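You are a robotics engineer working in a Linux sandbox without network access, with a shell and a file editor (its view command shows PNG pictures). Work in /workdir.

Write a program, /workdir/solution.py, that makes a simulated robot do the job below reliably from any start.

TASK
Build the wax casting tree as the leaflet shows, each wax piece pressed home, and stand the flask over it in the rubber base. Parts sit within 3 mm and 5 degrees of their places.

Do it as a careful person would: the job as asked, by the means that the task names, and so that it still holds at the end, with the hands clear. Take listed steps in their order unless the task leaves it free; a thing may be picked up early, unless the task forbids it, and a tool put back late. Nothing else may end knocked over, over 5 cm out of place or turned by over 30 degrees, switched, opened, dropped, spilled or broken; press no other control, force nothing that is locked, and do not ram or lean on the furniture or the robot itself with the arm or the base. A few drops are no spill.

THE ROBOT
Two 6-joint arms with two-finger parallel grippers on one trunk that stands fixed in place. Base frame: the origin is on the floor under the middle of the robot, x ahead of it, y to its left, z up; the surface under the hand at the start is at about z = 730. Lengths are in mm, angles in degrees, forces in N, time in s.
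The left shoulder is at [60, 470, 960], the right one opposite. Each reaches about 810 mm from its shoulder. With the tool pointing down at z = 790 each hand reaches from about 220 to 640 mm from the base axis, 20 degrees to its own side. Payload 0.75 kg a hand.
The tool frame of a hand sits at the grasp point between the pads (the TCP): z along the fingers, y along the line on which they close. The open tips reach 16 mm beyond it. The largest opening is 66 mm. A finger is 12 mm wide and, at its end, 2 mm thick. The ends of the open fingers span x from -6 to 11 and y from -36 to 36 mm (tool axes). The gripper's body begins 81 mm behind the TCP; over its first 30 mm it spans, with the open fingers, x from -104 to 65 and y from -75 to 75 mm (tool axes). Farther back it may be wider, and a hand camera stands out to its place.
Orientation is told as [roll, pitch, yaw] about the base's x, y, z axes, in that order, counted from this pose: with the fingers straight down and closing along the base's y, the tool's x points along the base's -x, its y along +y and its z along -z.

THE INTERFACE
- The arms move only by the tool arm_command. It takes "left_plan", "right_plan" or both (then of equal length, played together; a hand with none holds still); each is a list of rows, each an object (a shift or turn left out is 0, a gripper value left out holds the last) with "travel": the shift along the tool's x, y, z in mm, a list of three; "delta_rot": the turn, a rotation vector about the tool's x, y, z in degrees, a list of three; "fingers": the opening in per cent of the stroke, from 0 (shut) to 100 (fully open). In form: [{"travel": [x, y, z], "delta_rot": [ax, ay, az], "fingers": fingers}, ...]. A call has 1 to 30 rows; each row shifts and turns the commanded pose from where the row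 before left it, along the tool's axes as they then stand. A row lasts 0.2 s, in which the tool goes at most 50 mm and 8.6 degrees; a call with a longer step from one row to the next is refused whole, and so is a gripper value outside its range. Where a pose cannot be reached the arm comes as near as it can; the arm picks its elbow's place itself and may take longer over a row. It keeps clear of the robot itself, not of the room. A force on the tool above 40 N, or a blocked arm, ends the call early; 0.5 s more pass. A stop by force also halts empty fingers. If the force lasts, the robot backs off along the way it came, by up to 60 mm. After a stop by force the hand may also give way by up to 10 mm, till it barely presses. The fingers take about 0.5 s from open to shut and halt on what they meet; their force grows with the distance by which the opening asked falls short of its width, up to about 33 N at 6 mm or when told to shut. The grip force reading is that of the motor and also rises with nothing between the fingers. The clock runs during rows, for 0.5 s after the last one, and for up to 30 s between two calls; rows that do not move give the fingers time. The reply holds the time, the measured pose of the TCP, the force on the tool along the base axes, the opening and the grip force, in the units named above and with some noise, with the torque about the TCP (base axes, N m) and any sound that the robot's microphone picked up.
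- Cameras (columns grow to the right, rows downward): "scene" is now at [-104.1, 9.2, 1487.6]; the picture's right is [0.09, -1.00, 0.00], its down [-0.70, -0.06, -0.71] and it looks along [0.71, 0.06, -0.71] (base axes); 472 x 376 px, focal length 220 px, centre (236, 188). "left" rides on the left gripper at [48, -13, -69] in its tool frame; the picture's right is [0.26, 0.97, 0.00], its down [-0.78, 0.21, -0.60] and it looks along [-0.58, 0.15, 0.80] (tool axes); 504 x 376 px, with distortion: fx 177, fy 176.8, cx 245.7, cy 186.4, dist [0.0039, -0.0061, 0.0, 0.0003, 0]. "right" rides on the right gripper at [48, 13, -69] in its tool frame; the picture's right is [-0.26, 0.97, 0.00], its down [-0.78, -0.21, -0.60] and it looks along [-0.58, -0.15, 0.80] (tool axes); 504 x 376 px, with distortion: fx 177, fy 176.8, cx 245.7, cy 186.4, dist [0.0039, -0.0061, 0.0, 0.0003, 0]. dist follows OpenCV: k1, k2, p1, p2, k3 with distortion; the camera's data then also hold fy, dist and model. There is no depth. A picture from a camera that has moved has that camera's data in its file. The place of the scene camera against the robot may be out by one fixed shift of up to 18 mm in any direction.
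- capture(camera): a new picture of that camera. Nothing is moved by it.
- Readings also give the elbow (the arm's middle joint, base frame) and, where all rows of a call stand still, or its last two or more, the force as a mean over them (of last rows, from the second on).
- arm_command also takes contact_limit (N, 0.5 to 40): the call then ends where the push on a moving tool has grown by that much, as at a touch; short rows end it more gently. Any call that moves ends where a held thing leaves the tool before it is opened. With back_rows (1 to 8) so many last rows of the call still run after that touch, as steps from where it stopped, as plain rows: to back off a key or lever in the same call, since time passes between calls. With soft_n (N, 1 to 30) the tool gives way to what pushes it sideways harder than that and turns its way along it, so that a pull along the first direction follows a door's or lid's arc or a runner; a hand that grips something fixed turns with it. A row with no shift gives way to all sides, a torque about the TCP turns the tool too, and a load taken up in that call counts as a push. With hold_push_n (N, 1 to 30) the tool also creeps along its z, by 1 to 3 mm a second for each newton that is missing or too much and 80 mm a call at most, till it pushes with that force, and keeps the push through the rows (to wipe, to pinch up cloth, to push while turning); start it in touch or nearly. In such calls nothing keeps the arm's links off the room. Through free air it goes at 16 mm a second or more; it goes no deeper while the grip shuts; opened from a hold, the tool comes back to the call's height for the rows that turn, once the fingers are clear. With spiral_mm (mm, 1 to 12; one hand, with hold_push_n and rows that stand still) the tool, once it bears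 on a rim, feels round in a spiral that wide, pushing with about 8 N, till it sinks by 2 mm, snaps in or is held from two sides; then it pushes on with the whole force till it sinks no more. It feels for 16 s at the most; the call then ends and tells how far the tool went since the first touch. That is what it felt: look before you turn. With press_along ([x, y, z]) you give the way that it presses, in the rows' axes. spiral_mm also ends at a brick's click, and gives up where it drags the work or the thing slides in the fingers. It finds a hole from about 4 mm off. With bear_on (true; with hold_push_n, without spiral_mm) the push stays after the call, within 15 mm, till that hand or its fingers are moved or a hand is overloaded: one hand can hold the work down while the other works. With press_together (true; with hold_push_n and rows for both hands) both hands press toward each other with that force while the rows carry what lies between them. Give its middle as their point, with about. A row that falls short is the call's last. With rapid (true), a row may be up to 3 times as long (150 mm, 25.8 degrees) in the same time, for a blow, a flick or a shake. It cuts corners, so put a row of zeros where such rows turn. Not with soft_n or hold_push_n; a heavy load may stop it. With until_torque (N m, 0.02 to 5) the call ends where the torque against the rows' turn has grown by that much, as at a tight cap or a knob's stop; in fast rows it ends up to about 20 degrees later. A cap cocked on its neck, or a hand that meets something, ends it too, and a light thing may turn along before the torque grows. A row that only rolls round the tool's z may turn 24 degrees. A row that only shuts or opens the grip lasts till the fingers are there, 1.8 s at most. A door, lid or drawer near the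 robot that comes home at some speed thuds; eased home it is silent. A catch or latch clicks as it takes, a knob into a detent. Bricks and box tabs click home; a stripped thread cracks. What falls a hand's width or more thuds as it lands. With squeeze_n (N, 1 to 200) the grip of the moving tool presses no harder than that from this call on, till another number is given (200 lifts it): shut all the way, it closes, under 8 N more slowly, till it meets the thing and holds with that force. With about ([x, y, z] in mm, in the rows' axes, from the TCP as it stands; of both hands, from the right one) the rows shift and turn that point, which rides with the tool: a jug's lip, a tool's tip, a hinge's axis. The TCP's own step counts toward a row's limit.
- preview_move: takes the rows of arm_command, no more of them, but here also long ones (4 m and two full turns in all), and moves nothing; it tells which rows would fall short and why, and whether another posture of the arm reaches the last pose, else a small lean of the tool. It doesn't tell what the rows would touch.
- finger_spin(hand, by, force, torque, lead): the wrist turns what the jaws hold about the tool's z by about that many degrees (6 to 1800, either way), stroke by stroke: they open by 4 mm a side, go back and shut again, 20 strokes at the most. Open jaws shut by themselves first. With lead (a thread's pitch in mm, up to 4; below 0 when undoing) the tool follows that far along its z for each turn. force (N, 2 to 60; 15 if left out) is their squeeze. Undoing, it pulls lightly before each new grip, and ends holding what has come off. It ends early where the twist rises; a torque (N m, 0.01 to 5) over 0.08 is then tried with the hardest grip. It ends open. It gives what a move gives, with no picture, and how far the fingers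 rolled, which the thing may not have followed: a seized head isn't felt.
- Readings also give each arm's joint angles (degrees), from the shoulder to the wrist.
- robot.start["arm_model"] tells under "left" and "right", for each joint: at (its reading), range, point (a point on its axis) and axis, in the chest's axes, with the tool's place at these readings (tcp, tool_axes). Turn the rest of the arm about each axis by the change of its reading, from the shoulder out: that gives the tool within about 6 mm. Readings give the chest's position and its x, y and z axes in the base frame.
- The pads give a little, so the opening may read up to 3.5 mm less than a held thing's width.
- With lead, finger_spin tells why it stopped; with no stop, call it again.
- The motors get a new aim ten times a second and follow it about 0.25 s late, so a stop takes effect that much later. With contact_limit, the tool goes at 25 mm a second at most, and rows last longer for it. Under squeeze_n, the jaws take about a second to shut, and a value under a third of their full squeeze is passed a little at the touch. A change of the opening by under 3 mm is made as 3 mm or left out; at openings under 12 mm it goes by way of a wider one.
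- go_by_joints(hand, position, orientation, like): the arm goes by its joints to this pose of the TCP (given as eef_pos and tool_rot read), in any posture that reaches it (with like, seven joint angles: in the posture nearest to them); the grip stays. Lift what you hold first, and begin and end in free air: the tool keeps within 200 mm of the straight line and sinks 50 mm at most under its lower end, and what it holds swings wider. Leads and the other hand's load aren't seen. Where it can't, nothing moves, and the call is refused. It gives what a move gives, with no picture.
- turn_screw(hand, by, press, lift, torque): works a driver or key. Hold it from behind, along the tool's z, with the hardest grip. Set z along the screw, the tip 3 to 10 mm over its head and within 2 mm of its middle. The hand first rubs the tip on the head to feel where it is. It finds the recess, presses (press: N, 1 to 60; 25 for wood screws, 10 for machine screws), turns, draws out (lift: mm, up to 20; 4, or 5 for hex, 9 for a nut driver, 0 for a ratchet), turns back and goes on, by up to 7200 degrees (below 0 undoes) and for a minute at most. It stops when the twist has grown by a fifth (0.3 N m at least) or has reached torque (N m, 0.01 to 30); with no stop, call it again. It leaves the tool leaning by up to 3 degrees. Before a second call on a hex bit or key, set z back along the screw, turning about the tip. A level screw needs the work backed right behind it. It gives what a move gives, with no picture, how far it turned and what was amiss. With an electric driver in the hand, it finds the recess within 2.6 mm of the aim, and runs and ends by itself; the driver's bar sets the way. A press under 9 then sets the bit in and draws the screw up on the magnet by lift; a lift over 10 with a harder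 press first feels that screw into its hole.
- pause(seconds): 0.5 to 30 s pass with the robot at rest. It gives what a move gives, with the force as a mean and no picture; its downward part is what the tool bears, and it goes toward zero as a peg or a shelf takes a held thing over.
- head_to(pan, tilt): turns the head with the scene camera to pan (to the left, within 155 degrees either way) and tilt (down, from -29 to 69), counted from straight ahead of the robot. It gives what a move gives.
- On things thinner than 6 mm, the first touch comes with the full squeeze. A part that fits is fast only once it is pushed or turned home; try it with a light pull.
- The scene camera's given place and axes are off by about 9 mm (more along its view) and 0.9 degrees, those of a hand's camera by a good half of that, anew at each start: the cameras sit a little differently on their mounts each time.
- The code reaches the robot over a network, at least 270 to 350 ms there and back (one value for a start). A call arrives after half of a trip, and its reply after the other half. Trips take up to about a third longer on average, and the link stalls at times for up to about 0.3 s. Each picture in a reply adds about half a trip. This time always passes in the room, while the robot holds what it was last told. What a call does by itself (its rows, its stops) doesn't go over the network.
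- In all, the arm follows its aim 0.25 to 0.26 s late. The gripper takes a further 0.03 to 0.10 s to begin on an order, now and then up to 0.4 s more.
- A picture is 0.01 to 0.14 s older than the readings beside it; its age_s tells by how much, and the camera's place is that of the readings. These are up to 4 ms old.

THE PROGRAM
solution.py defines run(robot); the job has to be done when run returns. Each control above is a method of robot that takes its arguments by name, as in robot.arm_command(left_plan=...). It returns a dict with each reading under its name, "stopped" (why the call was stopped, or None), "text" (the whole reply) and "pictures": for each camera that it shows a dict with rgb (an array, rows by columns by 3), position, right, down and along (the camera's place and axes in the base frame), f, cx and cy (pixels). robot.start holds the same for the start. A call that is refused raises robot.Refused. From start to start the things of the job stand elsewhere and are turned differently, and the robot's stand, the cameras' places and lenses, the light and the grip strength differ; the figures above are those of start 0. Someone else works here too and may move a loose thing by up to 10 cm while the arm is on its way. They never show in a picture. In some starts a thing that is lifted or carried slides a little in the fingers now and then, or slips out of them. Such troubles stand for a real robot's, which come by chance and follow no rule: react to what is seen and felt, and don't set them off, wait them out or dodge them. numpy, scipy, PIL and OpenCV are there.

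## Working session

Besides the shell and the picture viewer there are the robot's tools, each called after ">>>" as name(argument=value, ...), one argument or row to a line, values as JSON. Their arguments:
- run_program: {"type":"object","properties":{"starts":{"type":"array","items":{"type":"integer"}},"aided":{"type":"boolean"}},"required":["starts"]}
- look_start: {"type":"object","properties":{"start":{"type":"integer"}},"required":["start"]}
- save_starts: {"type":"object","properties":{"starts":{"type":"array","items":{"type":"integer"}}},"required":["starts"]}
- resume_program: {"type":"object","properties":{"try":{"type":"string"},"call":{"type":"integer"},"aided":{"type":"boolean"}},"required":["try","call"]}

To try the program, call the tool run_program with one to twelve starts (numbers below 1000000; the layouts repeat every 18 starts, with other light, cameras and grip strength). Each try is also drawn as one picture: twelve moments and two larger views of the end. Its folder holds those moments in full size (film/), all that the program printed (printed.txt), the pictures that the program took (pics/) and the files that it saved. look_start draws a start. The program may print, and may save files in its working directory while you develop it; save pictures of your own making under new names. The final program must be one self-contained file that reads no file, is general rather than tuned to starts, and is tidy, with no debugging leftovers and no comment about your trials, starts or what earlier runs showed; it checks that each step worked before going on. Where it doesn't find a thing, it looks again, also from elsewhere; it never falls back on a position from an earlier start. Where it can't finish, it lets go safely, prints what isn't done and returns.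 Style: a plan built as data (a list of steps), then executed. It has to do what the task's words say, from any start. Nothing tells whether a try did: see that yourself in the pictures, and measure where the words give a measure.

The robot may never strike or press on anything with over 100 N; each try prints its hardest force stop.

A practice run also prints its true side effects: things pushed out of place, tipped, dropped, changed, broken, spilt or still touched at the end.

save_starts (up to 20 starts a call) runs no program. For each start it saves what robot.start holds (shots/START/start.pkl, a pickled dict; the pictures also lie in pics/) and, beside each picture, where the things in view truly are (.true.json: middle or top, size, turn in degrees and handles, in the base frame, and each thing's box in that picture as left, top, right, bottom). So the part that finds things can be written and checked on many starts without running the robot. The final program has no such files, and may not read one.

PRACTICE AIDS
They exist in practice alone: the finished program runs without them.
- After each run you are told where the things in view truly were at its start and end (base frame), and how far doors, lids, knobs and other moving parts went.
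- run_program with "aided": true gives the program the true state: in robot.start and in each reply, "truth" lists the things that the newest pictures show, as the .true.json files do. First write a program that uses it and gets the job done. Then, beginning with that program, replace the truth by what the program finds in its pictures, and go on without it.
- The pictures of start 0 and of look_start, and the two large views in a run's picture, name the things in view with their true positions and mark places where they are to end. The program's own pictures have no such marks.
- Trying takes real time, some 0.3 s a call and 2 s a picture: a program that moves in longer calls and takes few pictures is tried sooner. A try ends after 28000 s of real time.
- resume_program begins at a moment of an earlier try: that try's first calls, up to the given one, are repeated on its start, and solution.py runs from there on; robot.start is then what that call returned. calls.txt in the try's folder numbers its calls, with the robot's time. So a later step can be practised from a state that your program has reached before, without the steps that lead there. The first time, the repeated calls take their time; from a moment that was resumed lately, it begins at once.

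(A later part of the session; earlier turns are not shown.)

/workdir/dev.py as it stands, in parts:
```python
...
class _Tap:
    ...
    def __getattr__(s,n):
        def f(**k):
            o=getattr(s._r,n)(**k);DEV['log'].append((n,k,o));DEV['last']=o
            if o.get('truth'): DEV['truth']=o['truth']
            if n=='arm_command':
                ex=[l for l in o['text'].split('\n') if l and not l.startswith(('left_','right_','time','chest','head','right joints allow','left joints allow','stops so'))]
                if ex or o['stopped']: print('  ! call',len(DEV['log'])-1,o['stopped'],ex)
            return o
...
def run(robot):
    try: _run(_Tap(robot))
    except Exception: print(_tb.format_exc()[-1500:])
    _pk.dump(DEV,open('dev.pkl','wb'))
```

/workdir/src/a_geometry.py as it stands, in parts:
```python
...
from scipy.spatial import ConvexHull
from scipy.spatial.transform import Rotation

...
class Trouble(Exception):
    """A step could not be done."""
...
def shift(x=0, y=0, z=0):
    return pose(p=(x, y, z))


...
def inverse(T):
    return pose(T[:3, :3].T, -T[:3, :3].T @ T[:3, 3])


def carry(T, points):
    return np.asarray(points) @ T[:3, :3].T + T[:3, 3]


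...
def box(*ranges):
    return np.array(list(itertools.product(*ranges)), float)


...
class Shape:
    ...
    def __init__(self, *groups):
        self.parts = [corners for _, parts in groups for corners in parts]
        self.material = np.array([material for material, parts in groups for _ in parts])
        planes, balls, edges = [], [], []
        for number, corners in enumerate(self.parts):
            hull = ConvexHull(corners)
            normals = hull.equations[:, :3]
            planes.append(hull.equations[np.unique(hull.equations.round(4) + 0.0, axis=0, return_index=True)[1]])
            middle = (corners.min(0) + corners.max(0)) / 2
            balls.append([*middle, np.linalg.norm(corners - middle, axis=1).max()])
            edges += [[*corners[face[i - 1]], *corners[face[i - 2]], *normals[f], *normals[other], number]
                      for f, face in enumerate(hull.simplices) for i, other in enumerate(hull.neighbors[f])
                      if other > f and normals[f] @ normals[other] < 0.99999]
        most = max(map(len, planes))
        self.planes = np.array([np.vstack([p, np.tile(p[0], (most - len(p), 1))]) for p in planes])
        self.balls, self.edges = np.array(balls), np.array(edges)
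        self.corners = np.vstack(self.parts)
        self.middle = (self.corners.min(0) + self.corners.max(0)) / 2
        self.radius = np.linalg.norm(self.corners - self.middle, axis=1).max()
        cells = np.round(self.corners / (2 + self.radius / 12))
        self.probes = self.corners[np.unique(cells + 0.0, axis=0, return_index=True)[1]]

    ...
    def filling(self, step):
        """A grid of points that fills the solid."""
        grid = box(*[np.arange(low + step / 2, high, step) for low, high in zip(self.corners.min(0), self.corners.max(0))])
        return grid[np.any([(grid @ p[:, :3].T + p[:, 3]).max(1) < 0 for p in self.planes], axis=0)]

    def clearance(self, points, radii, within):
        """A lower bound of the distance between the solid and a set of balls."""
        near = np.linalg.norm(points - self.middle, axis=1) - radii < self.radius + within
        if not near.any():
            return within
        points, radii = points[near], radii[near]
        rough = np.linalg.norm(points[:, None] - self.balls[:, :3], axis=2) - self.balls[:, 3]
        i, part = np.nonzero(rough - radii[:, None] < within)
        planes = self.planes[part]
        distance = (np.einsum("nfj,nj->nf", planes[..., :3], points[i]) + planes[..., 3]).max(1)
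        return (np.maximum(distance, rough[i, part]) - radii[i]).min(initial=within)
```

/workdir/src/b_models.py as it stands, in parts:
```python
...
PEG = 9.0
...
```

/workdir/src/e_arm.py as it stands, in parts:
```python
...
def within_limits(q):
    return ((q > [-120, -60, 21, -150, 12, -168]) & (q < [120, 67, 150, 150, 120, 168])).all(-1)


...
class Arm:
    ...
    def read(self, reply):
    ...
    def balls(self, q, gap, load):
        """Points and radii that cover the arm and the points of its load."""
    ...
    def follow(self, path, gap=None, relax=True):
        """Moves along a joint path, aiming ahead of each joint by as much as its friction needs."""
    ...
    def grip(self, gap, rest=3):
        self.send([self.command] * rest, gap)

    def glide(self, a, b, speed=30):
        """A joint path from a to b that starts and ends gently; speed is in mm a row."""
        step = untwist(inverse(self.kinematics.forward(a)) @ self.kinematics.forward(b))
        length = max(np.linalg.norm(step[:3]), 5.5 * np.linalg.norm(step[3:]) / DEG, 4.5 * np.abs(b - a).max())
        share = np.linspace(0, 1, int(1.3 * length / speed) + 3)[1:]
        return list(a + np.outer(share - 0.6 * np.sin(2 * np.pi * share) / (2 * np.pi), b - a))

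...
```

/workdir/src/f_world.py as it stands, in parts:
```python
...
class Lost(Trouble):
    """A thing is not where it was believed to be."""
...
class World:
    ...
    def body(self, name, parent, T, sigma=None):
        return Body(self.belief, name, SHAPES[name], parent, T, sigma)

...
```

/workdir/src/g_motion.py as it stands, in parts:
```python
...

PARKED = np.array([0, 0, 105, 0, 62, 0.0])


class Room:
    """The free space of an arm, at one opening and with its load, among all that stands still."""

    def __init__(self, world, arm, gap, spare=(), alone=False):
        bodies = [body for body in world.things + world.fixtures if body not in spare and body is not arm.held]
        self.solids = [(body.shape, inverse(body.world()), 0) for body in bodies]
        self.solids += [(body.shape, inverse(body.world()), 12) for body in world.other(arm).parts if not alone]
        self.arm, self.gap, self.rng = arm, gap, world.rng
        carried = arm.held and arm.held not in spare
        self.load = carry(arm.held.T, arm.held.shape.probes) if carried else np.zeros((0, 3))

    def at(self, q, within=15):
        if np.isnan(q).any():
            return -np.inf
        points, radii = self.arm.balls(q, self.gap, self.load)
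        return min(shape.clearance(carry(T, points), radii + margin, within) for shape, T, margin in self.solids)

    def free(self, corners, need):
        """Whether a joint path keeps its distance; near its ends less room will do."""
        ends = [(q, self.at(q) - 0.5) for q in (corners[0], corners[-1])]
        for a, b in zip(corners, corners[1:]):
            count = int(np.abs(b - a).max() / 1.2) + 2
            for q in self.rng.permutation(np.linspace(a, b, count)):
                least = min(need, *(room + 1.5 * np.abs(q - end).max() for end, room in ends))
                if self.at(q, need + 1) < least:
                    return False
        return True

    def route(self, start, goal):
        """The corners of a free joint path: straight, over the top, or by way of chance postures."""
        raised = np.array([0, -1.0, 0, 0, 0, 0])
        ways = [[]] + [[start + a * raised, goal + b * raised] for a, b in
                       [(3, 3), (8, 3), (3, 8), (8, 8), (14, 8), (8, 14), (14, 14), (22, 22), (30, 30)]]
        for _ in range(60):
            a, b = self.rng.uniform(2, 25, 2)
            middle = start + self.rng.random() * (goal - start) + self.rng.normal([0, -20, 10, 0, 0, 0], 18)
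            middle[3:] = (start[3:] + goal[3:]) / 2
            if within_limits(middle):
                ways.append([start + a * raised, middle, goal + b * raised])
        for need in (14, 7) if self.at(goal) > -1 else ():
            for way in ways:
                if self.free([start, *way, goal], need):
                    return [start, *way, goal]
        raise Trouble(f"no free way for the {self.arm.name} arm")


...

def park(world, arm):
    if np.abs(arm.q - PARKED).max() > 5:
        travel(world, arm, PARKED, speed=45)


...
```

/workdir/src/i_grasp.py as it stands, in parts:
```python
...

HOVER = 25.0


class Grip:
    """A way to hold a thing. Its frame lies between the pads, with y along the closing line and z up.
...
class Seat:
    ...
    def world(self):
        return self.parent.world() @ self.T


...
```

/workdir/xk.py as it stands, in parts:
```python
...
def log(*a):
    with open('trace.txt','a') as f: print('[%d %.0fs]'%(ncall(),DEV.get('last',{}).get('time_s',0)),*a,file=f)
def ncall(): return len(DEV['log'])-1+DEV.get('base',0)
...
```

```bash
cd /workdir && cut -c1-330 runs/023_start12/trace.txt | head -150; ls runs/023_start12
```

```text
[0 0s] === step 0 find the board cpu 2
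[11 0s] === step 1 find the tiers and the flask cpu 9
[11 0s] STASH
[16 0s]  inspect flask [  -4. -180.   70.] True [  -4.9 -177.8   -0.4   -0.3   -0.8 -135.8] world [ 462.  -205.1  807.4] sup 0.48/339
[21 0s]  inspect green [  -5. -325.   13.] True [ -18.  -320.8   -0.4    0.8    1.3 -146.4] world [ 448.5 -349.8  768.7] sup 0.88/326
[26 0s]  inspect red [-130.   28.   13.] True [-138.2   30.6   -2.    -2.2    5.3 -167.5] world [330.4   0.5 761.8] sup 0.63/338
[26 0s] === step 2 press the red tier into the base cpu 24
[26 0s] STASH
[26 0s] PICK left red at [-138.2   30.6   -2. ] tilt 35 askew 0 to [ 0.  0. 13.]  cpu 24
[26 0s]   TROUBLE no free way for the left arm
[30 0s]   confirm red sup 0.59/327 moved [-0.7  1.2  1.6  0.9  0.1  0.1] sur 36
[32 0s]   confirm red sup 0.61/380 moved [-0.3  0.4  0.5  0.6  0.  -0.1] sur 19
[34 0s]   confirm red sup 0.63/373 moved [-0.   0.1  0.   0.4  0.2 -0. ] sur 12
[36 128s]  shut: off [-0.3  0.4  0.4 -0.8  0.6  0.6] gap 12.5 F [-1.  3. -0.]
[38 0s]   study [(38, 1, 8)] sup 0.76/355 at [135.9 -31.3  11.5  -1.7   0.7   9.8] sd [0.34 0.51 0.3 ] slip [-1.7 -0.1  0.3 -0.6 -1.9 -1.5]
[38 0s]  held: gap 12.5 slip [-1.7 -0.1  0.3 -0.6 -1.9 -1.5]
[40 0s]   study [(40, 1, 8)] sup 0.70/361 at [ 1.6  0.2 28.7 -0.3 -0.1 -0.2] sd [0.27 0.2  0.23] slip [-1.8 -0.2  0.  -0.2 -2.2 -1.4]
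[41 146s]   observer True [  51. -136.  141.] own [-86.  36. 118.]
[43 0s]   study [(42, 1, 6), (43, 1, 2)] sup 0.72/353 at [ 1.7  0.2 28.7 -0.4 -0.1 -0.5] sd [0.17 0.15 0.14] slip [-1.8 -0.2  0.  -0.2 -2.  -1.7]
[46 0s]   study [(45, 1, 3), (46, 1, 3)] sup 0.67/362 at [ 0.1 -0.6 12.5 -0.5  0.  -0.2] sd [0.15 0.13 0.13] slip [-1.9 -0.2  0.2 -0.1 -2.  -1.8]
[47 157s]   lower True (0.1 -0.6|12.5|4) (0.1 -1.0|8.2|3)
[54 169s]   push True 3: (0.3 -0.5|2.9|4) 3: (0.0 0.2|1.0|7) 3: (-0.5 0.5|0.9|7) 7: (-0.5 0.6|0.7|9) 11: (-0.6 0.5|0.6|13) 15: (-0.8 0.7|0.4|17) 19: (-0.7 0.1|-0.4|19) ['snap']
[58 0s]   confirm red sup 0.68/364 moved [ 0.2 -0.1  0.2  0.4  0.2 -0.7] sur 5
[58 0s]  released red at [ 0.2 -0.1  0.2  0.4  0.2 -0.7] sup 0.68/364 base [-0.2 -0.  -0.  -0.1  0.   0.8]
[58 0s] STASH
[58 0s] === step 3 bring the cups within reach cpu 41
[58 0s] STASH
[58 0s] === step 4 press the rings into the red cups cpu 41
[58 0s] PICK left ring at [-109.9  290.1    4.9] tilt 42 askew 0 to [  0.  -27.   20.2]  cpu 41
[61 0s]   confirm ring sup 0.64/82 moved [-0.6  0.1  0.3  0.2 -0.   0.1] sur 9
[63 0s]   confirm ring sup 0.68/105 moved [ 0.3 -0.   0.2 -0.2 -0.  -0.3] sur 13
[65 0s]   confirm ring sup 0.64/97 moved [-0.1 -0.  -0.1 -0.1  0.1  0.4] sur 6
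[68 205s]  shut: off [ 0.3 -0.5  0.4  0.6 -0.  -0.1] gap 6.7 F [-4.  1. -0.]
[70 0s]   study [(70, 1, 7)] sup 0.66/61 at [-107.8  313.    -4.3   -6.6    0.2    0.4] sd [1.17 0.99 1.52] slip [ 0.3  0.1 -0.7 -0.1 -5.5 -0.1]
[70 0s]  held: gap 6.7 slip [ 0.3  0.1 -0.7 -0.1 -5.5 -0.1]
[70 0s]   TROUBLE no free way for the left arm
[73 0s]   study [(73, 1, 12)] sup 0.73/89 at [-1.8  3.7 24.2  3.  -0.7  0.4] sd [0.23 0.82 0.52] slip [ 1.7 -0.6 -1.   0.9 -3.5  0.2]
[73 0s]   TROUBLE no free way for the right arm
[75 292s]   observer True [-135.  -48.   49.] own [-10. 100. 101.]
[77 0s]   study [(76, 1, 23), (77, 1, 8)] sup 0.59/94 at [-2.   7.4 25.2  6.6 -1.2 -0.4] sd [0.17 0.2  0.12] slip [ 0.4 -1.1 -0.1  1.6  0.  -0.8]
[80 0s]   study [(79, 1, 5), (80, 1, 10)] sup 0.72/84 at [ 1.2  1.5  8.7  1.  -0.3 -0.2] sd [0.15 0.18 0.12] slip [ 0.8 -1.3 -0.3  2.1  0.7 -1. ]
[80 0s]   lower True (1.2 1.5|8.7|5)
[85 313s]   push True 3: (2.2 0.5|8.4|9) 6: (0.2 0.7|0.3|10) 6: (0.2 0.8|0.4|8) 10: (0.5 0.8|0.2|11) 14: (0.3 0.4|-0.6|15) ['snap']
[89 0s]   confirm ring sup 0.84/107 moved [-0.2  0.1 -0.2 -0.4  0.1  0.2] sur 5
[89 0s]  released ring at [-0.2  0.1 -0.1 -0.5  0.1 -0.9] sup 0.84/107 base [-0.1 -0.1 -0.  -0.1 -0.   0.8]
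[89 0s] STASH
[89 0s] PICK left ring at [-109.9  240.     5. ] tilt 42 askew 0 to [27.   0.  20.2]  cpu 117
[91 0s]   confirm ring sup 0.66/88 moved [-0.1  0.   0.1  0.1 -0.1  0.1] sur 11
[93 0s]   confirm ring sup 0.56/105 moved [ 0.1  0.   0.1  0.1  0.2 -0. ] sur 13
[95 0s]   confirm ring sup 0.70/109 moved [-0.1 -0.  -0.1 -0.1 -0.1  0.2] sur 6
[98 343s]  shut: off [ 0.5 -0.3  0.5  0.5 -0.  -0.3] gap 6.7 F [-2.  2. -0.]
[100 0s]   study [(100, 1, 6)] sup 0.76/60 at [-135.6  237.1   -2.4   -4.     0.    -0.7] sd [0.42 0.84 0.69] slip [-0.1  0.1 -0.7  0.2 -3.9 -0.3]
[100 0s]  held: gap 6.7 slip [-0.1  0.1 -0.7  0.2 -3.9 -0.3]
[102 0s]   study [(102, 1, 14)] sup 0.83/81 at [-1.4  1.6 29.   0.2 -0.9  1.8] sd [0.2  0.83 0.53] slip [ 1.1 -0.5 -1.2  1.2 -4.5  1.4]
[103 362s]   observer True [-128.  -54.   85.] own [ -9. 100. 104.]
[105 0s]   study [(104, 1, 18), (105, 1, 8)] sup 0.74/87 at [-0.6  4.7 30.8  3.5 -1.6  1. ] sd [0.15 0.2  0.12] slip [-0.1 -0.9 -0.4  1.8 -1.2  0.6]
[108 0s]   study [(107, 1, 8), (108, 1, 8)] sup 0.72/97 at [ 2.1  1.3 11.1  1.  -0.9 -0.7] sd [0.12 0.19 0.12] slip [ 0.2 -1.1 -0.6  2.5 -0.2 -0.4]
[110 378s]   lower True (2.1 1.3|11.1|3) (0.0 -0.7|10.3|1) (-1.1 0.2|8.2|0)
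[114 385s]   push True 3: (-0.6 1.4|1.0|6) 3: (-0.6 1.4|0.9|6) 7: (-0.4 1.2|0.4|11) 11: (-0.1 1.3|-0.6|13) ['snap']
[118 0s]   confirm ring sup 0.79/97 moved [-0.1  0.1 -0.1 -0.8 -0.4 -0.6] sur 8
[118 0s]  released ring at [-0.1  0.1 -0.1 -0.8 -0.4 -1.3] sup 0.79/97 base [-0.  -0.1 -0.1 -0.1 -0.   0.8]
[118 0s] STASH
[118 0s] PICK left ring at [-109.9  190.1    5. ] tilt 42 askew 0 to [-27.    0.   20.2]  cpu 137
[120 0s]   confirm ring sup 0.71/80 moved [-0.1  0.   0.2  0.1  0.   0.1] sur 8
[122 0s]   confirm ring sup 0.61/107 moved [-0.  -0.1  0.  -0.1  0.1 -0. ] sur 10
[124 0s]   confirm ring sup 0.70/116 moved [-0.  -0.  -0.  -0.1  0.  -0. ] sur 5
[125 413s]  shut: off [-0.7 -0.4  0.1 -0.1 -0.1 -0.4] gap 6.7 F [ 1. -1. -0.]
[127 0s]   study [(127, 1, 5)] sup 0.81/66 at [-80.7 188.5   0.    2.   -1.4  -1.5] sd [0.3  1.09 0.47] slip [-0.1  0.2 -1.6  0.1  3.  -0.2]
[127 0s]  held: gap 6.7 slip [-0.1  0.2 -1.6  0.1  3.  -0.2]
[127 0s]   TROUBLE no free way for the left arm
[130 0s]   study [(130, 1, 16)] sup 0.68/91 at [-1.  -2.  27.9 -7.3 -1.  -0.1] sd [0.2  0.83 0.56] slip [ 0.  -0.1 -1.5  1.5 -5.1 -0.1]
[132 452s]   observer True [-93. -69.  56.] own [ -9. 103.  91.]
[134 0s]   study [(133, 1, 16), (134, 1, 7)] sup 0.56/95 at [-0.7 -0.5 29.3 -4.4 -1.1 -0.6] sd [0.14 0.22 0.11] slip [-0.7 -0.4 -0.9  1.4 -2.  -0.6]
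[137 0s]   study [(136, 1, 9), (137, 1, 6)] sup 0.73/96 at [-0.6  3.  11.6  2.  -0.3 -0.3] sd [0.12 0.15 0.1 ] slip [-0.9 -0.5 -1.   1.7 -0.4 -0.9]
[139 469s]   lower True (-0.6 3.0|11.6|3) (0.2 0.5|10.1|2) (-0.3 -0.5|8.3|4)
[143 476s]   push False 3: (-0.2 -0.9|7.2|9) 3: (-0.0 -1.0|7.1|10) 6: (1.0 -2.0|7.2|11) 9: (1.4 -2.5|6.8|15) []
[146 0s]   study [(145, 1, 29), (146, 1, 13)] sup 0.46/86 at [-0.1 -0.2  2.5  3.5 -0.  -0.4] sd [0.16 0.21 0.11] slip [-0.8 -0.7 -0.6  1.7  1.4 -0.8]
[149 0s]   study [(148, 1, 40), (149, 1, 15)] sup 0.60/97 at [-0.5 -0.4 18.5  4.5 -0.2 -0.8] sd [0.15 0.17 0.09] slip [-0.6 -0.9 -0.9  2.1  2.3 -0.9]
[152 0s]   study [(151, 1, 17), (152, 1, 11)] sup 0.62/100 at [-0.5  0.2 14.1  0.2 -0.1  0.1] sd [0.13 0.15 0.09] slip [-0.3 -0.9 -1.1  2.2  2.3 -0.8]
[157 507s]   lower True (-0.5 0.2|14.1|-6) (0.6 -1.0|15.4|-2) (0.7 -0.7|14.6|-1) (1.0 -0.3|12.9|-0) (0.6 0.2|10.7|1) (0.3 0.3|9.1|2)
[165 521s]   push True 3: (-0.2 0.6|6.9|6) 3: (-0.9 0.5|3.2|5) 3: (-0.9 0.8|0.8|6) 3: (-0.6 0.1|0.6|4) 7: (-0.4 0.3|-0.1|8) 7: (-0.4 0.2|-0.2|8) 11: (-0.1 -0.1|-0.6|12) 15: (0.1 -0.1|-1.1|16) ['snap']
[169 0s]   confirm ring sup 0.73/126 moved [-0.2  0.  -0.1 -0.6 -0.5  0.1] sur 7
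[169 0s]  released ring at [-0.2  0.1 -0.1 -0.6 -0.5 -1.6] sup 0.73/126 base [-0.1  0.1 -0.  -0.   0.   0.8]
[169 0s] STASH
[169 0s] PICK left ring at [-109.9  140.1    4.8] tilt 42 askew 0 to [ 0.  27.  20.2]  cpu 182
[171 0s]   confirm ring sup 0.76/81 moved [-0.1  0.1  0.2  0.   0.   0.1] sur 13
[173 0s]   confirm ring sup 0.63/107 moved [ 0.  -0.1  0.  -0.   0.   0. ] sur 7
[175 0s]   confirm ring sup 0.66/139 moved [-0.1  0.  -0.  -0.1  0.  -0.1] sur 16
[180 554s]  shut: off [-0.2  0.2 -0.4 -0.4 -0.5  0.5] gap 6.7 F [ 0. -1.  5.]
[182 0s]   study [(182, 1, 8)] sup 0.80/95 at [-107.4  111.8   -2.6   -3.5   -1.1   -2.2] sd [0.25 0.74 0.46] slip [ 0.8  0.3 -1.3 -1.3 -2.7  0.5]
[182 0s]  held: gap 6.7 slip [ 0.8  0.3 -1.3 -1.3 -2.7  0.5]
[184 0s]   study [(184, 1, 6)] sup 0.72/75 at [ 0.   2.6 30.4  1.1  0.9 -0.2] sd [0.18 0.79 0.47] slip [ 1.8  0.2 -1.5 -2.  -2.2  0.4]
[185 571s]   observer True [-131.  -30.   39.] own [ -7. 101. 103.]
[187 0s]   study [(186, 1, 20), (187, 1, 8)] sup 0.68/75 at [ 0.5  4.9 32.8  3.9  0.9 -1. ] sd [0.15 0.17 0.11] slip [ 0.1  0.1 -0.6 -2.1  0.8 -0.3]
[190 0s]   study [(189, 1, 5), (190, 1, 7)] sup 0.62/91 at [ 1.2  0.9 12.3  0.  -0.5 -1.1] sd [0.13 0.16 0.11] slip [ 0.4 -0.2 -0.8 -1.6  0.7 -1.7]
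[192 586s]   lower True (1.2 0.9|12.3|4) (0.0 1.1|9.4|4) (-1.7 -0.1|9.1|3)
[196 593s]   push False 3: (-1.4 -0.3|7.6|7) 3: (-1.3 -0.4|7.3|9) 6: (0.0 -1.8|6.7|12) 9: (0.6 -2.6|6.5|16) []
[199 0s]   study [(198, 1, 7), (199, 1, 6)] sup 0.63/65 at [-1.1 -0.  -0.1  1.5  0.  -1.9] sd [0.19 0.3  0.11] slip [-0.2 -0.2 -0.3 -1.4  1.8 -2.8]
[202 0s]   study [(201, 1, 3), (202, 0, 4)] sup 0.38/91 at [-2.2 -0.7 16.8  0.9 -0.2 -2.5] sd [0.36 0.29 0.13] slip [ 0.3 -0.2 -0.3 -1.1  1.2 -3.2]
[205 0s]   study [(204, 1, 2), (205, 0, 2)] sup 0.38/82 at [-0.3  0.9 11.3  0.5 -0.2 -0.4] sd [0.4  0.27 0.14] slip [ 0.2 -0.2 -0.5 -0.8  1.6 -3.6]
[208 619s]   lower True (-0.3 0.9|11.3|-7) (0.1 -0.4|10.7|-4) (0.1 -0.6|9.3|-2) (-0.1 -0.5|9.0|-3)
[215 631s]   push False 3: (-0.9 0.1|5.3|6) 3: (-1.0 -1.0|5.1|9) 6: (-0.8 -2.5|4.8|13) 10: (-0.4 -3.3|4.5|18) 14: (-0.2 -3.3|4.4|22) 18: (-0.6 -3.2|3.7|25) 22: (-0.5 -3.4|3.5|30) []
[218 0s]   study [(217, 1, 6), (218, 1, 6)] sup 0.62/64 at [-1.4 -4.1  5.  -3.5 -2.3 -2. ] sd [0.21 0.22 0.12] slip [-0.8 -0.3 -0.4 -0.2 -0.4 -4.1]
[221 0s]   study [(220, 1, 3), (221, 0, 6)] sup 0.37/88 at [-2.2 -4.  14.9 -3.8 -2.3 -2.6] sd [0.37 0.23 0.14] slip [-0.3 -0.3 -0.   0.1 -1.  -4.6]
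[224 0s]   study [(223, 1, 3), (224, 1, 6)] sup 0.48/83 at [-1.7  1.3 10.1  0.8 -0.4 -0.1] sd [0.23 0.21 0.13] slip [-0.3 -0.2 -0.5  0.9 -0.8 -4.7]
[226 655s]   lower True (-1.7 1.3|10.1|2) (-0.2 0.4|9.3|4) (-0.3 0.6|8.8|5)
[236 673s]   push False 3: (-0.2 0.2|8.1|10) 3: (-0.3 0.1|7.8|11) 6: (-0.3 -0.1|7.1|14) 9: (-0.6 -0.5|5.7|18) 9: (-0.7 -0.6|5.2|18) 12: (-1.2 -0.7|4.9|22) 16: (-1.3 -0.9|4.5|25) 20: (-1.4 -1.1|4.4|28) 24: (-2.2 0.6|-2.1|27) 24: (-2.2 0.5|-2.2|26) []
[239 0s]   study [(238, 0, 6), (239, 0, 5), (238, 1, 13), (239, 1, 3)] sup 0.42/41 at [-2.2 -0.   5.4  1.7 -1.4 -2.8] sd [0.29 0.29 0.13] slip [ 0.3 -0.2  6.   2.1  1.  -6.1]
[242 0s]   study [(241, 1, 4), (242, 0, 3)] sup 0.24/63 at [-3.9  0.8 13.1  1.  -1.  -3.7] sd [0.4  0.31 0.14] slip [ 0.1 -0.1  6.   2.1 -0.1 -7. ]
[245 0s]   study [(244, 1, 4), (245, 0, 3)] sup 0.34/74 at [ 0.5  0.4 11.9 -1.2  0.1 -0.3] sd [0.43 0.28 0.14] slip [-0.  -0.1  5.8  2.2 -1.3 -7.6]
[248 702s]   lower True (0.5 0.4|11.9|-7) (1.2 -0.0|11.3|-4) (1.0 -0.0|10.0|-2) (0.2 -0.4|8.4|-1)
[257 717s]   push False 3: (-0.1 -0.4|5.3|8) 3: (-0.1 -0.8|4.5|11) 3: (0.3 -0.8|4.4|11) 7: (0.4 -0.8|4.2|17) 11: (0.4 -1.0|4.0|20) 15: (0.7 -1.1|4.0|23) 19: (0.5 -1.3|3.8|28) 23: (-0.8 -1.8|2.5|31) 23: (-1.1 -1.8|2.3|33) []
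[260 0s]   study [(259, 1, 3), (260, 0, 4)] sup 0.37/48 at [-1.2 -1.3  4.4 -2.9 -2.6 -3.7] sd [0.54 0.34 0.16] slip [-0.7 -0.1  6.4  2.4 -1.  -8. ]
[263 0s]   study [(262, 1, 3), (263, 0, 3)] sup 0.25/72 at [-3.4 -1.1 12.9 -4.5 -2.2 -4.4] sd [0.57 0.29 0.15] slip [-0.7 -0.   6.   2.4 -3.1 -8.6]
[266 0s]   study [(265, 1, 2), (266, 0, 3)] sup 0.28/74 at [-3.6  1.   9.5  0.2  0.4 -0.7] sd [0.59 0.28 0.14] slip [-1.   0.1  6.1  2.5 -3.3 -9.1]
[280 760s]   lower True (-3.6 1.0|9.5|2) (-1.8 -0.8|10.4|4) (-1.6 -1.0|10.5|3) (-1.3 -0.9|10.6|3) (-1.3 -0.4|10.6|3) (-0.3 -1.4|10.8|6) (-0.2 -1.4|11.0|3) (-0.0 -1.9|10.6|5) (-0.8 -0.4|10.3|1) (0.6 -1.2|11.2|5) (0.5 -0.8|11.1|0) (0.1 -1.1|10.6|3) (0.3 -1.7|10.7|4) (-0.6 -0.6|10.0|1) (0.4 -1.0|10.5|4)
[285 768s]   push False 3: (0.2 -1.8|10.1|9) 6: (-0.7 -1.6|8.7|12) 6: (-0.9 -1.8|8.5|12) 9: (-1.8 -1.6|7.2|15) 9: (-1.8 -1.4|6.5|15) []
[288 0s]   study [(287, 1, 2), (288, 0, 7)] sup 0.34/57 at [-1.7 -2.5  8.1 -1.6  0.8 -2. ] sd [0.62 0.27 0.15] slip [-1.2  0.1  6.7  2.2 -4.6 -9.4]
[291 0s]   study [(290, 1, 2), (291, 0, 9)] sup 0.31/68 at [-1.7 -1.3 17.6 -1.1  0.6 -2.4] sd [0.63 0.28 0.14] slip [-1.3  0.2  6.6  2.3 -4.4 -9.9]
[294 0s]   study [(293, 1, 2), (294, 0, 9)] sup 0.32/62 at [-1.   0.8 11.2  0.1  0.1 -0.8] sd [0.61 0.27 0.14] slip [ -1.4   0.3   6.5   2.4  -4.4 -10.5]
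[300 798s]   lower True (-1.0 0.8|11.2|-8) (-0.7 0.6|10.7|-4) (-1.2 2.5|10.6|-5) (0.2 0.5|11.1|-3) (-0.4 1.5|10.5|-6) (-1.4 1.3|9.3|-2) (-1.5 1.1|8.9|0)
[305 806s]   push False 3: (-1.9 0.7|7.9|9) 3: (-2.1 0.7|7.5|9) 6: (-2.7 0.9|6.1|13) 6: (-2.6 0.7|6.0|13) 9: (-2.4 0.4|5.7|15) []
[308 0s]   study [(307, 1, 2), (308, 0, 7)] sup 0.16/66 at [-2.7 -0.3  6.5 -2.1 -1.4 -2.4] sd [0.64 0.31 0.15] slip [ -1.8   0.4   6.5   2.4  -5.  -10.8]
[311 0s]   study [(310, 1, 2), (311, 0, 11)] sup 0.30/60 at [-2.2  3.2 17.  -0.2 -1.4 -3. ] sd [0.63 0.29 0.15] slip [ -1.5   0.3   6.8   2.6  -3.2 -11.3]
[314 0s]   study [(313, 1, 2), (314, 0, 8)] sup 0.19/72 at [-0.8  1.1 11.6 -0.3  0.4 -0.5] sd [0.61 0.26 0.14] slip [ -1.8   0.5   6.8   2.4  -3.6 -11.9]
[328 848s]   lower True (-0.8 1.1|11.6|3) (-0.6 -2.2|10.6|5) (-0.1 -3.0|10.8|4) (0.1 -3.2|10.9|4) (0.2 -3.3|11.0|4) (0.5 -3.4|11.3|2) (0.8 -2.6|11.1|1) (1.3 -3.1|11.4|5) (0.5 -3.6|10.3|7) (0.7 -3.1|10.3|4) (0.8 -2.8|10.4|2) (1.5 -3.4|11.5|5) (1.0 -3.7|10.7|5) (0.9 -3.1|10.3|3) (1.4 -3.4|11.0|3)
[341 870s]   push False 3: (0.3 -4.3|9.7|9) 3: (-0.5 -6.1|9.6|9) 6: (-0.8 -5.7|8.4|12) 6: (-0.9 -5.9|8.3|12) 9: (-1.2 -5.8|7.4|14) 9: (-1.6 -4.9|5.4|13) 9: (-1.7 -5.3|5.2|15) 12: (-2.0 -5.7|4.4|18) 12: (-2.6 -1.8|-2.4|17) 12: (-2.6 -1.7|-2.3|14) 16: (-2.6 -1.6|-2.5|18) 20: (-2.6 -1.3|-2.8|21) 24: (-2.5 -1.2|-2.8|24) []
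[344 0s]   study [(343, 1, 17), (344, 0, 16)] sup 0.20/48 at [-2.2 -1.2 -0.6 -0.2 -0.3 -3.1] sd [0.66 0.39 0.16] slip [ -2.3   0.6   7.3   2.7  -4.2 -12.1]
[347 0s]   study [(346, 1, 3), (347, 0, 14)] sup 0.15/71 at [-1.3 -1.5 19.4 -2.1 -0.5 -3.2] sd [0.68 0.33 0.15] slip [ -2.6   0.6   7.8   2.8  -6.4 -12.5]
[350 0s]   study [(349, 1, 4), (350, 0, 13)] sup 0.16/65 at [-0.3  0.4 12.  -1.4 -0.1 -0.1] sd [0.67 0.26 0.16] slip [ -3.    0.7   7.7   2.9  -8.1 -12.6]
[354 897s]   lower True (-0.3 0.4|12.0|2) (-0.2 0.1|9.2|3) (-0.2 -0.4|9.3|2) (0.0 -0.7|9.3|3) (-0.2 -1.3|9.0|6)
[362 911s]   push False 3: (-1.5 -2.0|7.4|10) 3: (-2.1 -1.9|6.8|10) 6: (-4.1 -2.7|4.2|12) 6: (-4.8 -3.1|3.6|13) 10: (-4.8 -3.2|3.1|19) 14: (-4.6 -3.2|2.4|20) 18: (-4.2 -3.4|2.1|26) 22: (-4.4 -3.3|1.4|30) []
[365 0s]   study [(364, 1, 7), (365, 0, 15)] sup 0.25/50 at [-4.3 -5.4  3.  -4.4 -1.3 -2.8] sd [0.71 0.33 0.19] slip [ -3.2   0.7   7.3   2.8 -10.6 -12.9]
[368 0s]   study [(367, 1, 2), (368, 0, 13)] sup 0.21/57 at [-4.2 -2.4 15.4 -4.6 -1.1 -2.7] sd [0.71 0.3  0.16] slip [ -3.8   0.7   7.7   2.9 -11.2 -12.7]
[368 0s]   TROUBLE the ring does not go in
[368 0s]   TROUBLE no free way for the left arm
[368 0s]   TROUBLE no free way for the right arm
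[368 0s]   TROUBLE no free way for the left arm
[368 0s]   TROUBLE no free way for the right arm
[368 0s]   TROUBLE no free way for the left arm
[368 0s]   TROUBLE no free way for the right arm
[368 0s]   TROUBLE no free way for the left arm
[368 0s]   TROUBLE no free way for the right arm
[368 0s]   TROUBLE no free way for the left arm
[368 0s]   TROUBLE no free way for the right arm
calls.txt
dev.pkl
film
film.png
pics
printed.txt
solution.py
st_11.pkl
st_118.pkl
st_169.pkl
st_26.pkl
st_58.pkl
st_89.pkl
trace.txt
```

View /workdir/runs/023_start12/film.png

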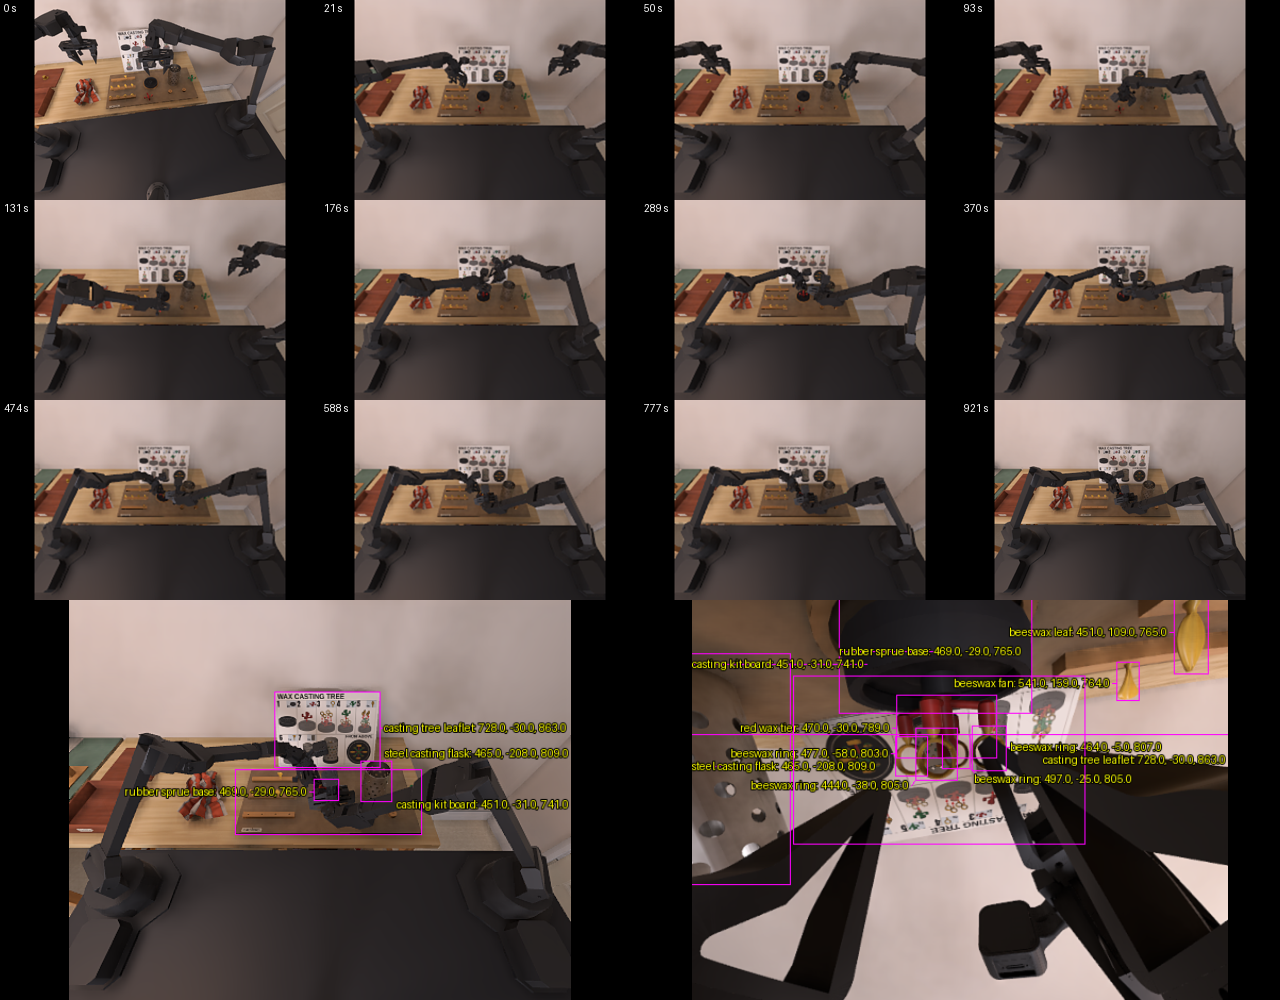

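```bash
cd /workdir && sed -i "s/^    _pk.dump(DEV,open('dev.pkl','wb'))/    _pk.dump({k:DEV[k] for k in ('log','fits')},open('dev.pkl','wb'))/" dev.py && sed -i "s/^_x=open('\/workdir\/xk.py').*/_x=open('\/workdir\/xk_old.py').read();exec(_x[_x.index('def _named'):_x.index('def spiral')])/" env.py && sed -i "s/DEV\['log'\].append((n,k,o));DEV\['last'\]=o/DEV['log'].append((n,k,o));DEV['t']=o.get('time_s',DEV.get('t',0))/" dev.py && sed -i "s/DEV.get('last',{}).get('time_s',0)/DEV.get('t',0)/" xk.py && sed -n '140,146p;193,199p' runs/023_start12/calls.txt | cut -c1-300; ls -la runs/023_start12/dev.pkl; ls runs/023_start12/pics | wc -l
```

```text
140 470.6 s arm_command
141 472.3 s arm_command
142 474.0 s arm_command
143 475.7 s arm_command
144 477.6 s arm_command
145 477.9 s capture
146 478.5 s capture
193 588.1 s arm_command
194 589.8 s arm_command
195 591.5 s arm_command
196 593.2 s arm_command
197 595.2 s arm_command
198 595.6 s capture
199 596.1 s capture
-rw-r--r-- 1 agent agent 68334259 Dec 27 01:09 runs/023_start12/dev.pkl
230
```

```bash
cd /workdir && ls -la --time-style=full-iso runs/023_start12/*.pkl runs/023_start12/solution.py runs/023_start12/film.png | cut -c24-; nproc; cat runs/023_start12/calls.txt | awk '{print $2}' | tr '\n' ' ' | cut -c1-900
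```

```text
t 68334259 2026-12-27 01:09:35.650699161 +0000 runs/023_start12/dev.pkl
t  1054551 1970-01-01 00:00:00.000000000 +0000 runs/023_start12/film.png
t    92148 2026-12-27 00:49:59.276056878 +0000 runs/023_start12/solution.py
t   161843 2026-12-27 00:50:27.690750715 +0000 runs/023_start12/st_11.pkl
t   162930 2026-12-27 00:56:55.110733316 +0000 runs/023_start12/st_118.pkl
t   162986 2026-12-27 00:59:35.382726119 +0000 runs/023_start12/st_169.pkl
t   161728 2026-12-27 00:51:12.860033633 +0000 runs/023_start12/st_26.pkl
t   162249 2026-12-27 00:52:30.774745187 +0000 runs/023_start12/st_58.pkl
t   162878 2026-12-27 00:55:35.686736883 +0000 runs/023_start12/st_89.pkl
2
2.5 2.8 6.4 11.7 12.1 20.8 21.2 26.1 26.5 31.9 32.3 38.4 42.9 43.3 50.4 50.8 58.3 58.7 66.8 69.5 69.9 82.1 85.5 86.0 92.9 93.3 103.4 105.7 111.6 112.0 116.8 117.2 121.8 122.3 125.7 127.9 131.0 131.3 137.0 137.4 146.5 146.9 147.5 152.6 153.0 153.6 157.2 159.0 160.7 162.5 164.2 165.9 167.6 169.3 171.3 173.2 176.2 176.6 186.7 188.4 188.8 193.2 193.6 197.9 198.3 201.6 203.2 205.4 208.6 209.1 246.2 252.7 253.2 288.8 291.5 292.0 292.5 299.2 299.5 300.1 305.8 307.4 309.2 310.9 312.7 314.7 316.6 319.4 319.8 326.4 326.8 331.2 331.6 335.8 336.4 339.7 341.2 343.3 346.4 346.8 354.1 354.5 362.5 363.0 363.7 369.9 370.4 371.1 376.3 377.9 379.6 381.3 383.0 384.7 386.8 388.6 391.6 392.0 399.8 400.1 404.5 404.9 409.4 409.8 413.4 416.5 416.9 424.9 428.8 429.2 450.2 452.1 452.5 453.1 460.4 460.8 461.4 467.4 468.9 470.6 472.3 474.0 475.7 477.6 477.9 478.5 486.0 486.4 487.1 494.3 494.7 495.3 501.1 502.6 504.1
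```

```bash
cd /workdir && python3 - <<'EOF'
import re
p='src/a_geometry.py';s=open(p).read()
s=s.replace('''        self.middle = (self.corners.min(0) + self.corners.max(0)) / 2
''','''        self.middle, self.half = (self.corners.min(0) + self.corners.max(0)) / 2, np.ptp(self.corners, axis=0) / 2
''')
s=s.replace('''        near = np.linalg.norm(points - self.middle, axis=1) - radii < self.radius + within
''','''        near = (np.abs(points - self.middle) - self.half).max(1) - radii < within
''')
s=s.replace('''        grid = box(*[np.arange(low + step / 2, high, step) for low, high in zip(self.corners.min(0), self.corners.max(0))])
''','''        grid = self.middle + box(*[np.arange(step / 2 - half, half, step) for half in self.half])
''')
open(p,'w').write(s)
p='src/g_motion.py';s=open(p).read()
a=s.index('class Room');b=s.index('def park')
s=s[:a]+'''class Room:
    """The free space of an arm, at one opening and with its load, among all that stands still."""

    def __init__(self, world, arm, gap, spare=(), alone=False):
        bodies = [body for body in world.things + world.fixtures if body not in spare and body is not arm.held]
        solids, other = [(body.shape, body.world(), 0) for body in bodies], world.other(arm)
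        for drop in () if alone else (0, PEG + HOVER) if other.held else (0,):
            solids += [(body.shape, shift(z=-drop) @ body.world(), 12) for body in other.parts]
        self.solids = [(shape, inverse(T), margin) for shape, T, margin in solids]
        self.bounds = np.array([[*carry(T, shape.middle), shape.radius + margin] for shape, T, margin in solids])
        self.arm, self.gap, self.rng = arm, gap, world.rng
        carried = arm.held and arm.held not in spare
        self.load = carry(arm.held.T, arm.held.shape.probes) if carried else np.zeros((0, 3))

    def at(self, q, within=15):
        """The arm's clearance in a posture."""
        if np.isnan(q).any():
            return -np.inf
        points, radii = self.arm.balls(q, self.gap, self.load)
        near = (cdist(self.bounds[:, :3], points) - radii).min(1) < self.bounds[:, 3] + within
        return min((shape.clearance(carry(T, points), radii + margin, within)
                    for shape, T, margin in itertools.compress(self.solids, near)), default=within)

    def route(self, start, goal, patience):
        """The corners of a free joint path, or None. Two trees grow from its ends: upwards, then by chance."""
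        ends = [(q, self.at(q) - 0.5) for q in (start, goal)]

        def free(a, b):
            need = 14 if attempt < 24 else 8
            return all(self.at(q) > min(need, *(room + need / 12 * np.abs(q - end).max() for end, room in ends))
                       for q in self.rng.permutation(np.linspace(a, b, int(np.abs(b - a).max() / 1.2) + 2)))

        trees = [[start]], [[goal]]
        for attempt in range(patience if ends[1][1] > -1 else 0):
            mine, theirs = trees[attempt % 2], trees[1 - attempt % 2]
            if attempt:
                path = mine[-1] if attempt < 24 else mine[self.rng.integers(len(mine))]
                step = np.array([0, -3.0, 0, 0, 0, 0]) + self.rng.normal(size=6) * (attempt >= 24) * [3, 3, 4, 5, 5, 5]
                q = path[-1] + step * (1 if attempt < 24 else self.rng.uniform(0.4, 3))
                if not (within_limits(q) and free(path[-1], q)):
                    continue
                mine.append(path + [q])
            rest = theirs[-1] if attempt < 24 else min(theirs, key=lambda way: way[-1][1] + self.rng.normal(0, 8))
            if free(mine[-1][-1], rest[-1]):
                corners = (mine[-1] + rest[::-1])[::-1 if attempt % 2 else 1]
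                for i in range(len(corners) - 2, 0, -1):
                    if free(corners[i - 1], corners[i + 1]):
                        del corners[i]
                return corners
        return None


def check_hold(arm):
    if arm.held and arm.gap < arm.held.grip.width * 0.5 - 0.5:
        raise Lost(arm.held)


def travel(world, arm, goal, gap=None, speed=35):
    """Takes an arm to a posture round all obstacles; an empty hand goes to the given opening."""
    other = world.other(arm)
    for _ in range(3):
        yields = goal is not PARKED and not other.held and np.abs(other.q - PARKED).max() > 5
        corners = Room(world, arm, max(arm.gap, gap or 0)).route(arm.q, goal, 16 if yields else 300)
        if corners:
            done = arm.follow([q for a, b in zip(corners, corners[1:]) for q in arm.glide(a, b, speed)], gap)
            check_hold(arm)
            if done:
                return
        elif yields:
            park(world, other)
        else:
            break
    raise Trouble(f"the {arm.name} arm finds no free way")


'''+s[b:]
s=s.replace('''PARKED = np.array([0, 0, 105, 0, 62, 0.0])
''','''PARKED = np.array([0, 0, 105, 0, 62, 0.0])
HOVER = 25.0
''')
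open(p,'w').write(s)
p='src/i_grasp.py';s=open(p).read();s=s.replace('HOVER = 25.0\n\n\n','');open(p,'w').write(s)
p='src/a_geometry.py';s=open(p).read();s=s.replace('from scipy.spatial.transform','from scipy.spatial.distance import cdist\nfrom scipy.spatial.transform');open(p,'w').write(s)
EOF
export OMP_NUM_THREADS=1 OPENBLAS_NUM_THREADS=1; (timeout 500 python3 t40.py 12 7 4 & timeout 500 python3 t40.py 11 ; wait) 2>&1 | cut -c1-900
```

```text
12 cpu 24 sim 690 calls 198 pics 120 Lred t35 s51 b33 o226; TURN 0; Lring t42 s58 b46 o180; Lring t42 s58 b49 o169; Lring t42 s49 b40 o175; Lring t42 s50 b43 o149; Rgreen t35 s51 b66 o187; Lleaf t42 s49 b46 o134; Lleaf t42 s55 b52 o152; Lleaf t42 s49 b50 o153; Lleaf t42 s44 b44 o135; Lfan t42 s48 b49 o160; Rflask t30 s35 b38 o184
7 cpu 1 sim 65 calls 18 pics 10 Rred t35 s55 b32 o173; FAIL bring the cups within reach: the base does not turn
11 cpu 28 sim 903 calls 256 pics 150 Rred t35 s52 b63 o168; TURN 0; Lring t42 s51 b53 RELAY o197; Rring t22 k-17 s49 b58 o148; Rring t32 s50 b56 o169; Rring t42 s41 b47 o137; Rring t52 k-9 s45 b54 o180; Rgreen t35 s47 b67 o162; Rleaf t42 s44 b56 o138; Rleaf t42 k-9 s39 b51 o146; Rleaf t47 k-25 s37 b53 o172; Lleaf t42 s42 b53 RELAY o142; Rleaf t42 s42 b57 o169; Lfan t42 k17 s46 b52 RELAY o161; Rfan t32 s39 b58 o128; Rflask t20 s34 b58 o181
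4 cpu 20 sim 757 calls 210 pics 120 Rred t35 s43 b50 o166; TURN 0; Rring t22 s44 b55 o152; Rring t42 s46 b55 o192; Rring t42 s38 b49 o165; Rring t42 s41 b53 o166; Rgreen t35 s31 b33 o202; Rleaf t42 s41 b57 o148; Rleaf t42 s35 b53 o128; Rleaf t42 k-9 s33 b55 o178; Rleaf t47 k-25 s40 b59 o164; Rfan t47 k-25 s36 b58 o155; Rflask t20 s30 b59 o183
```

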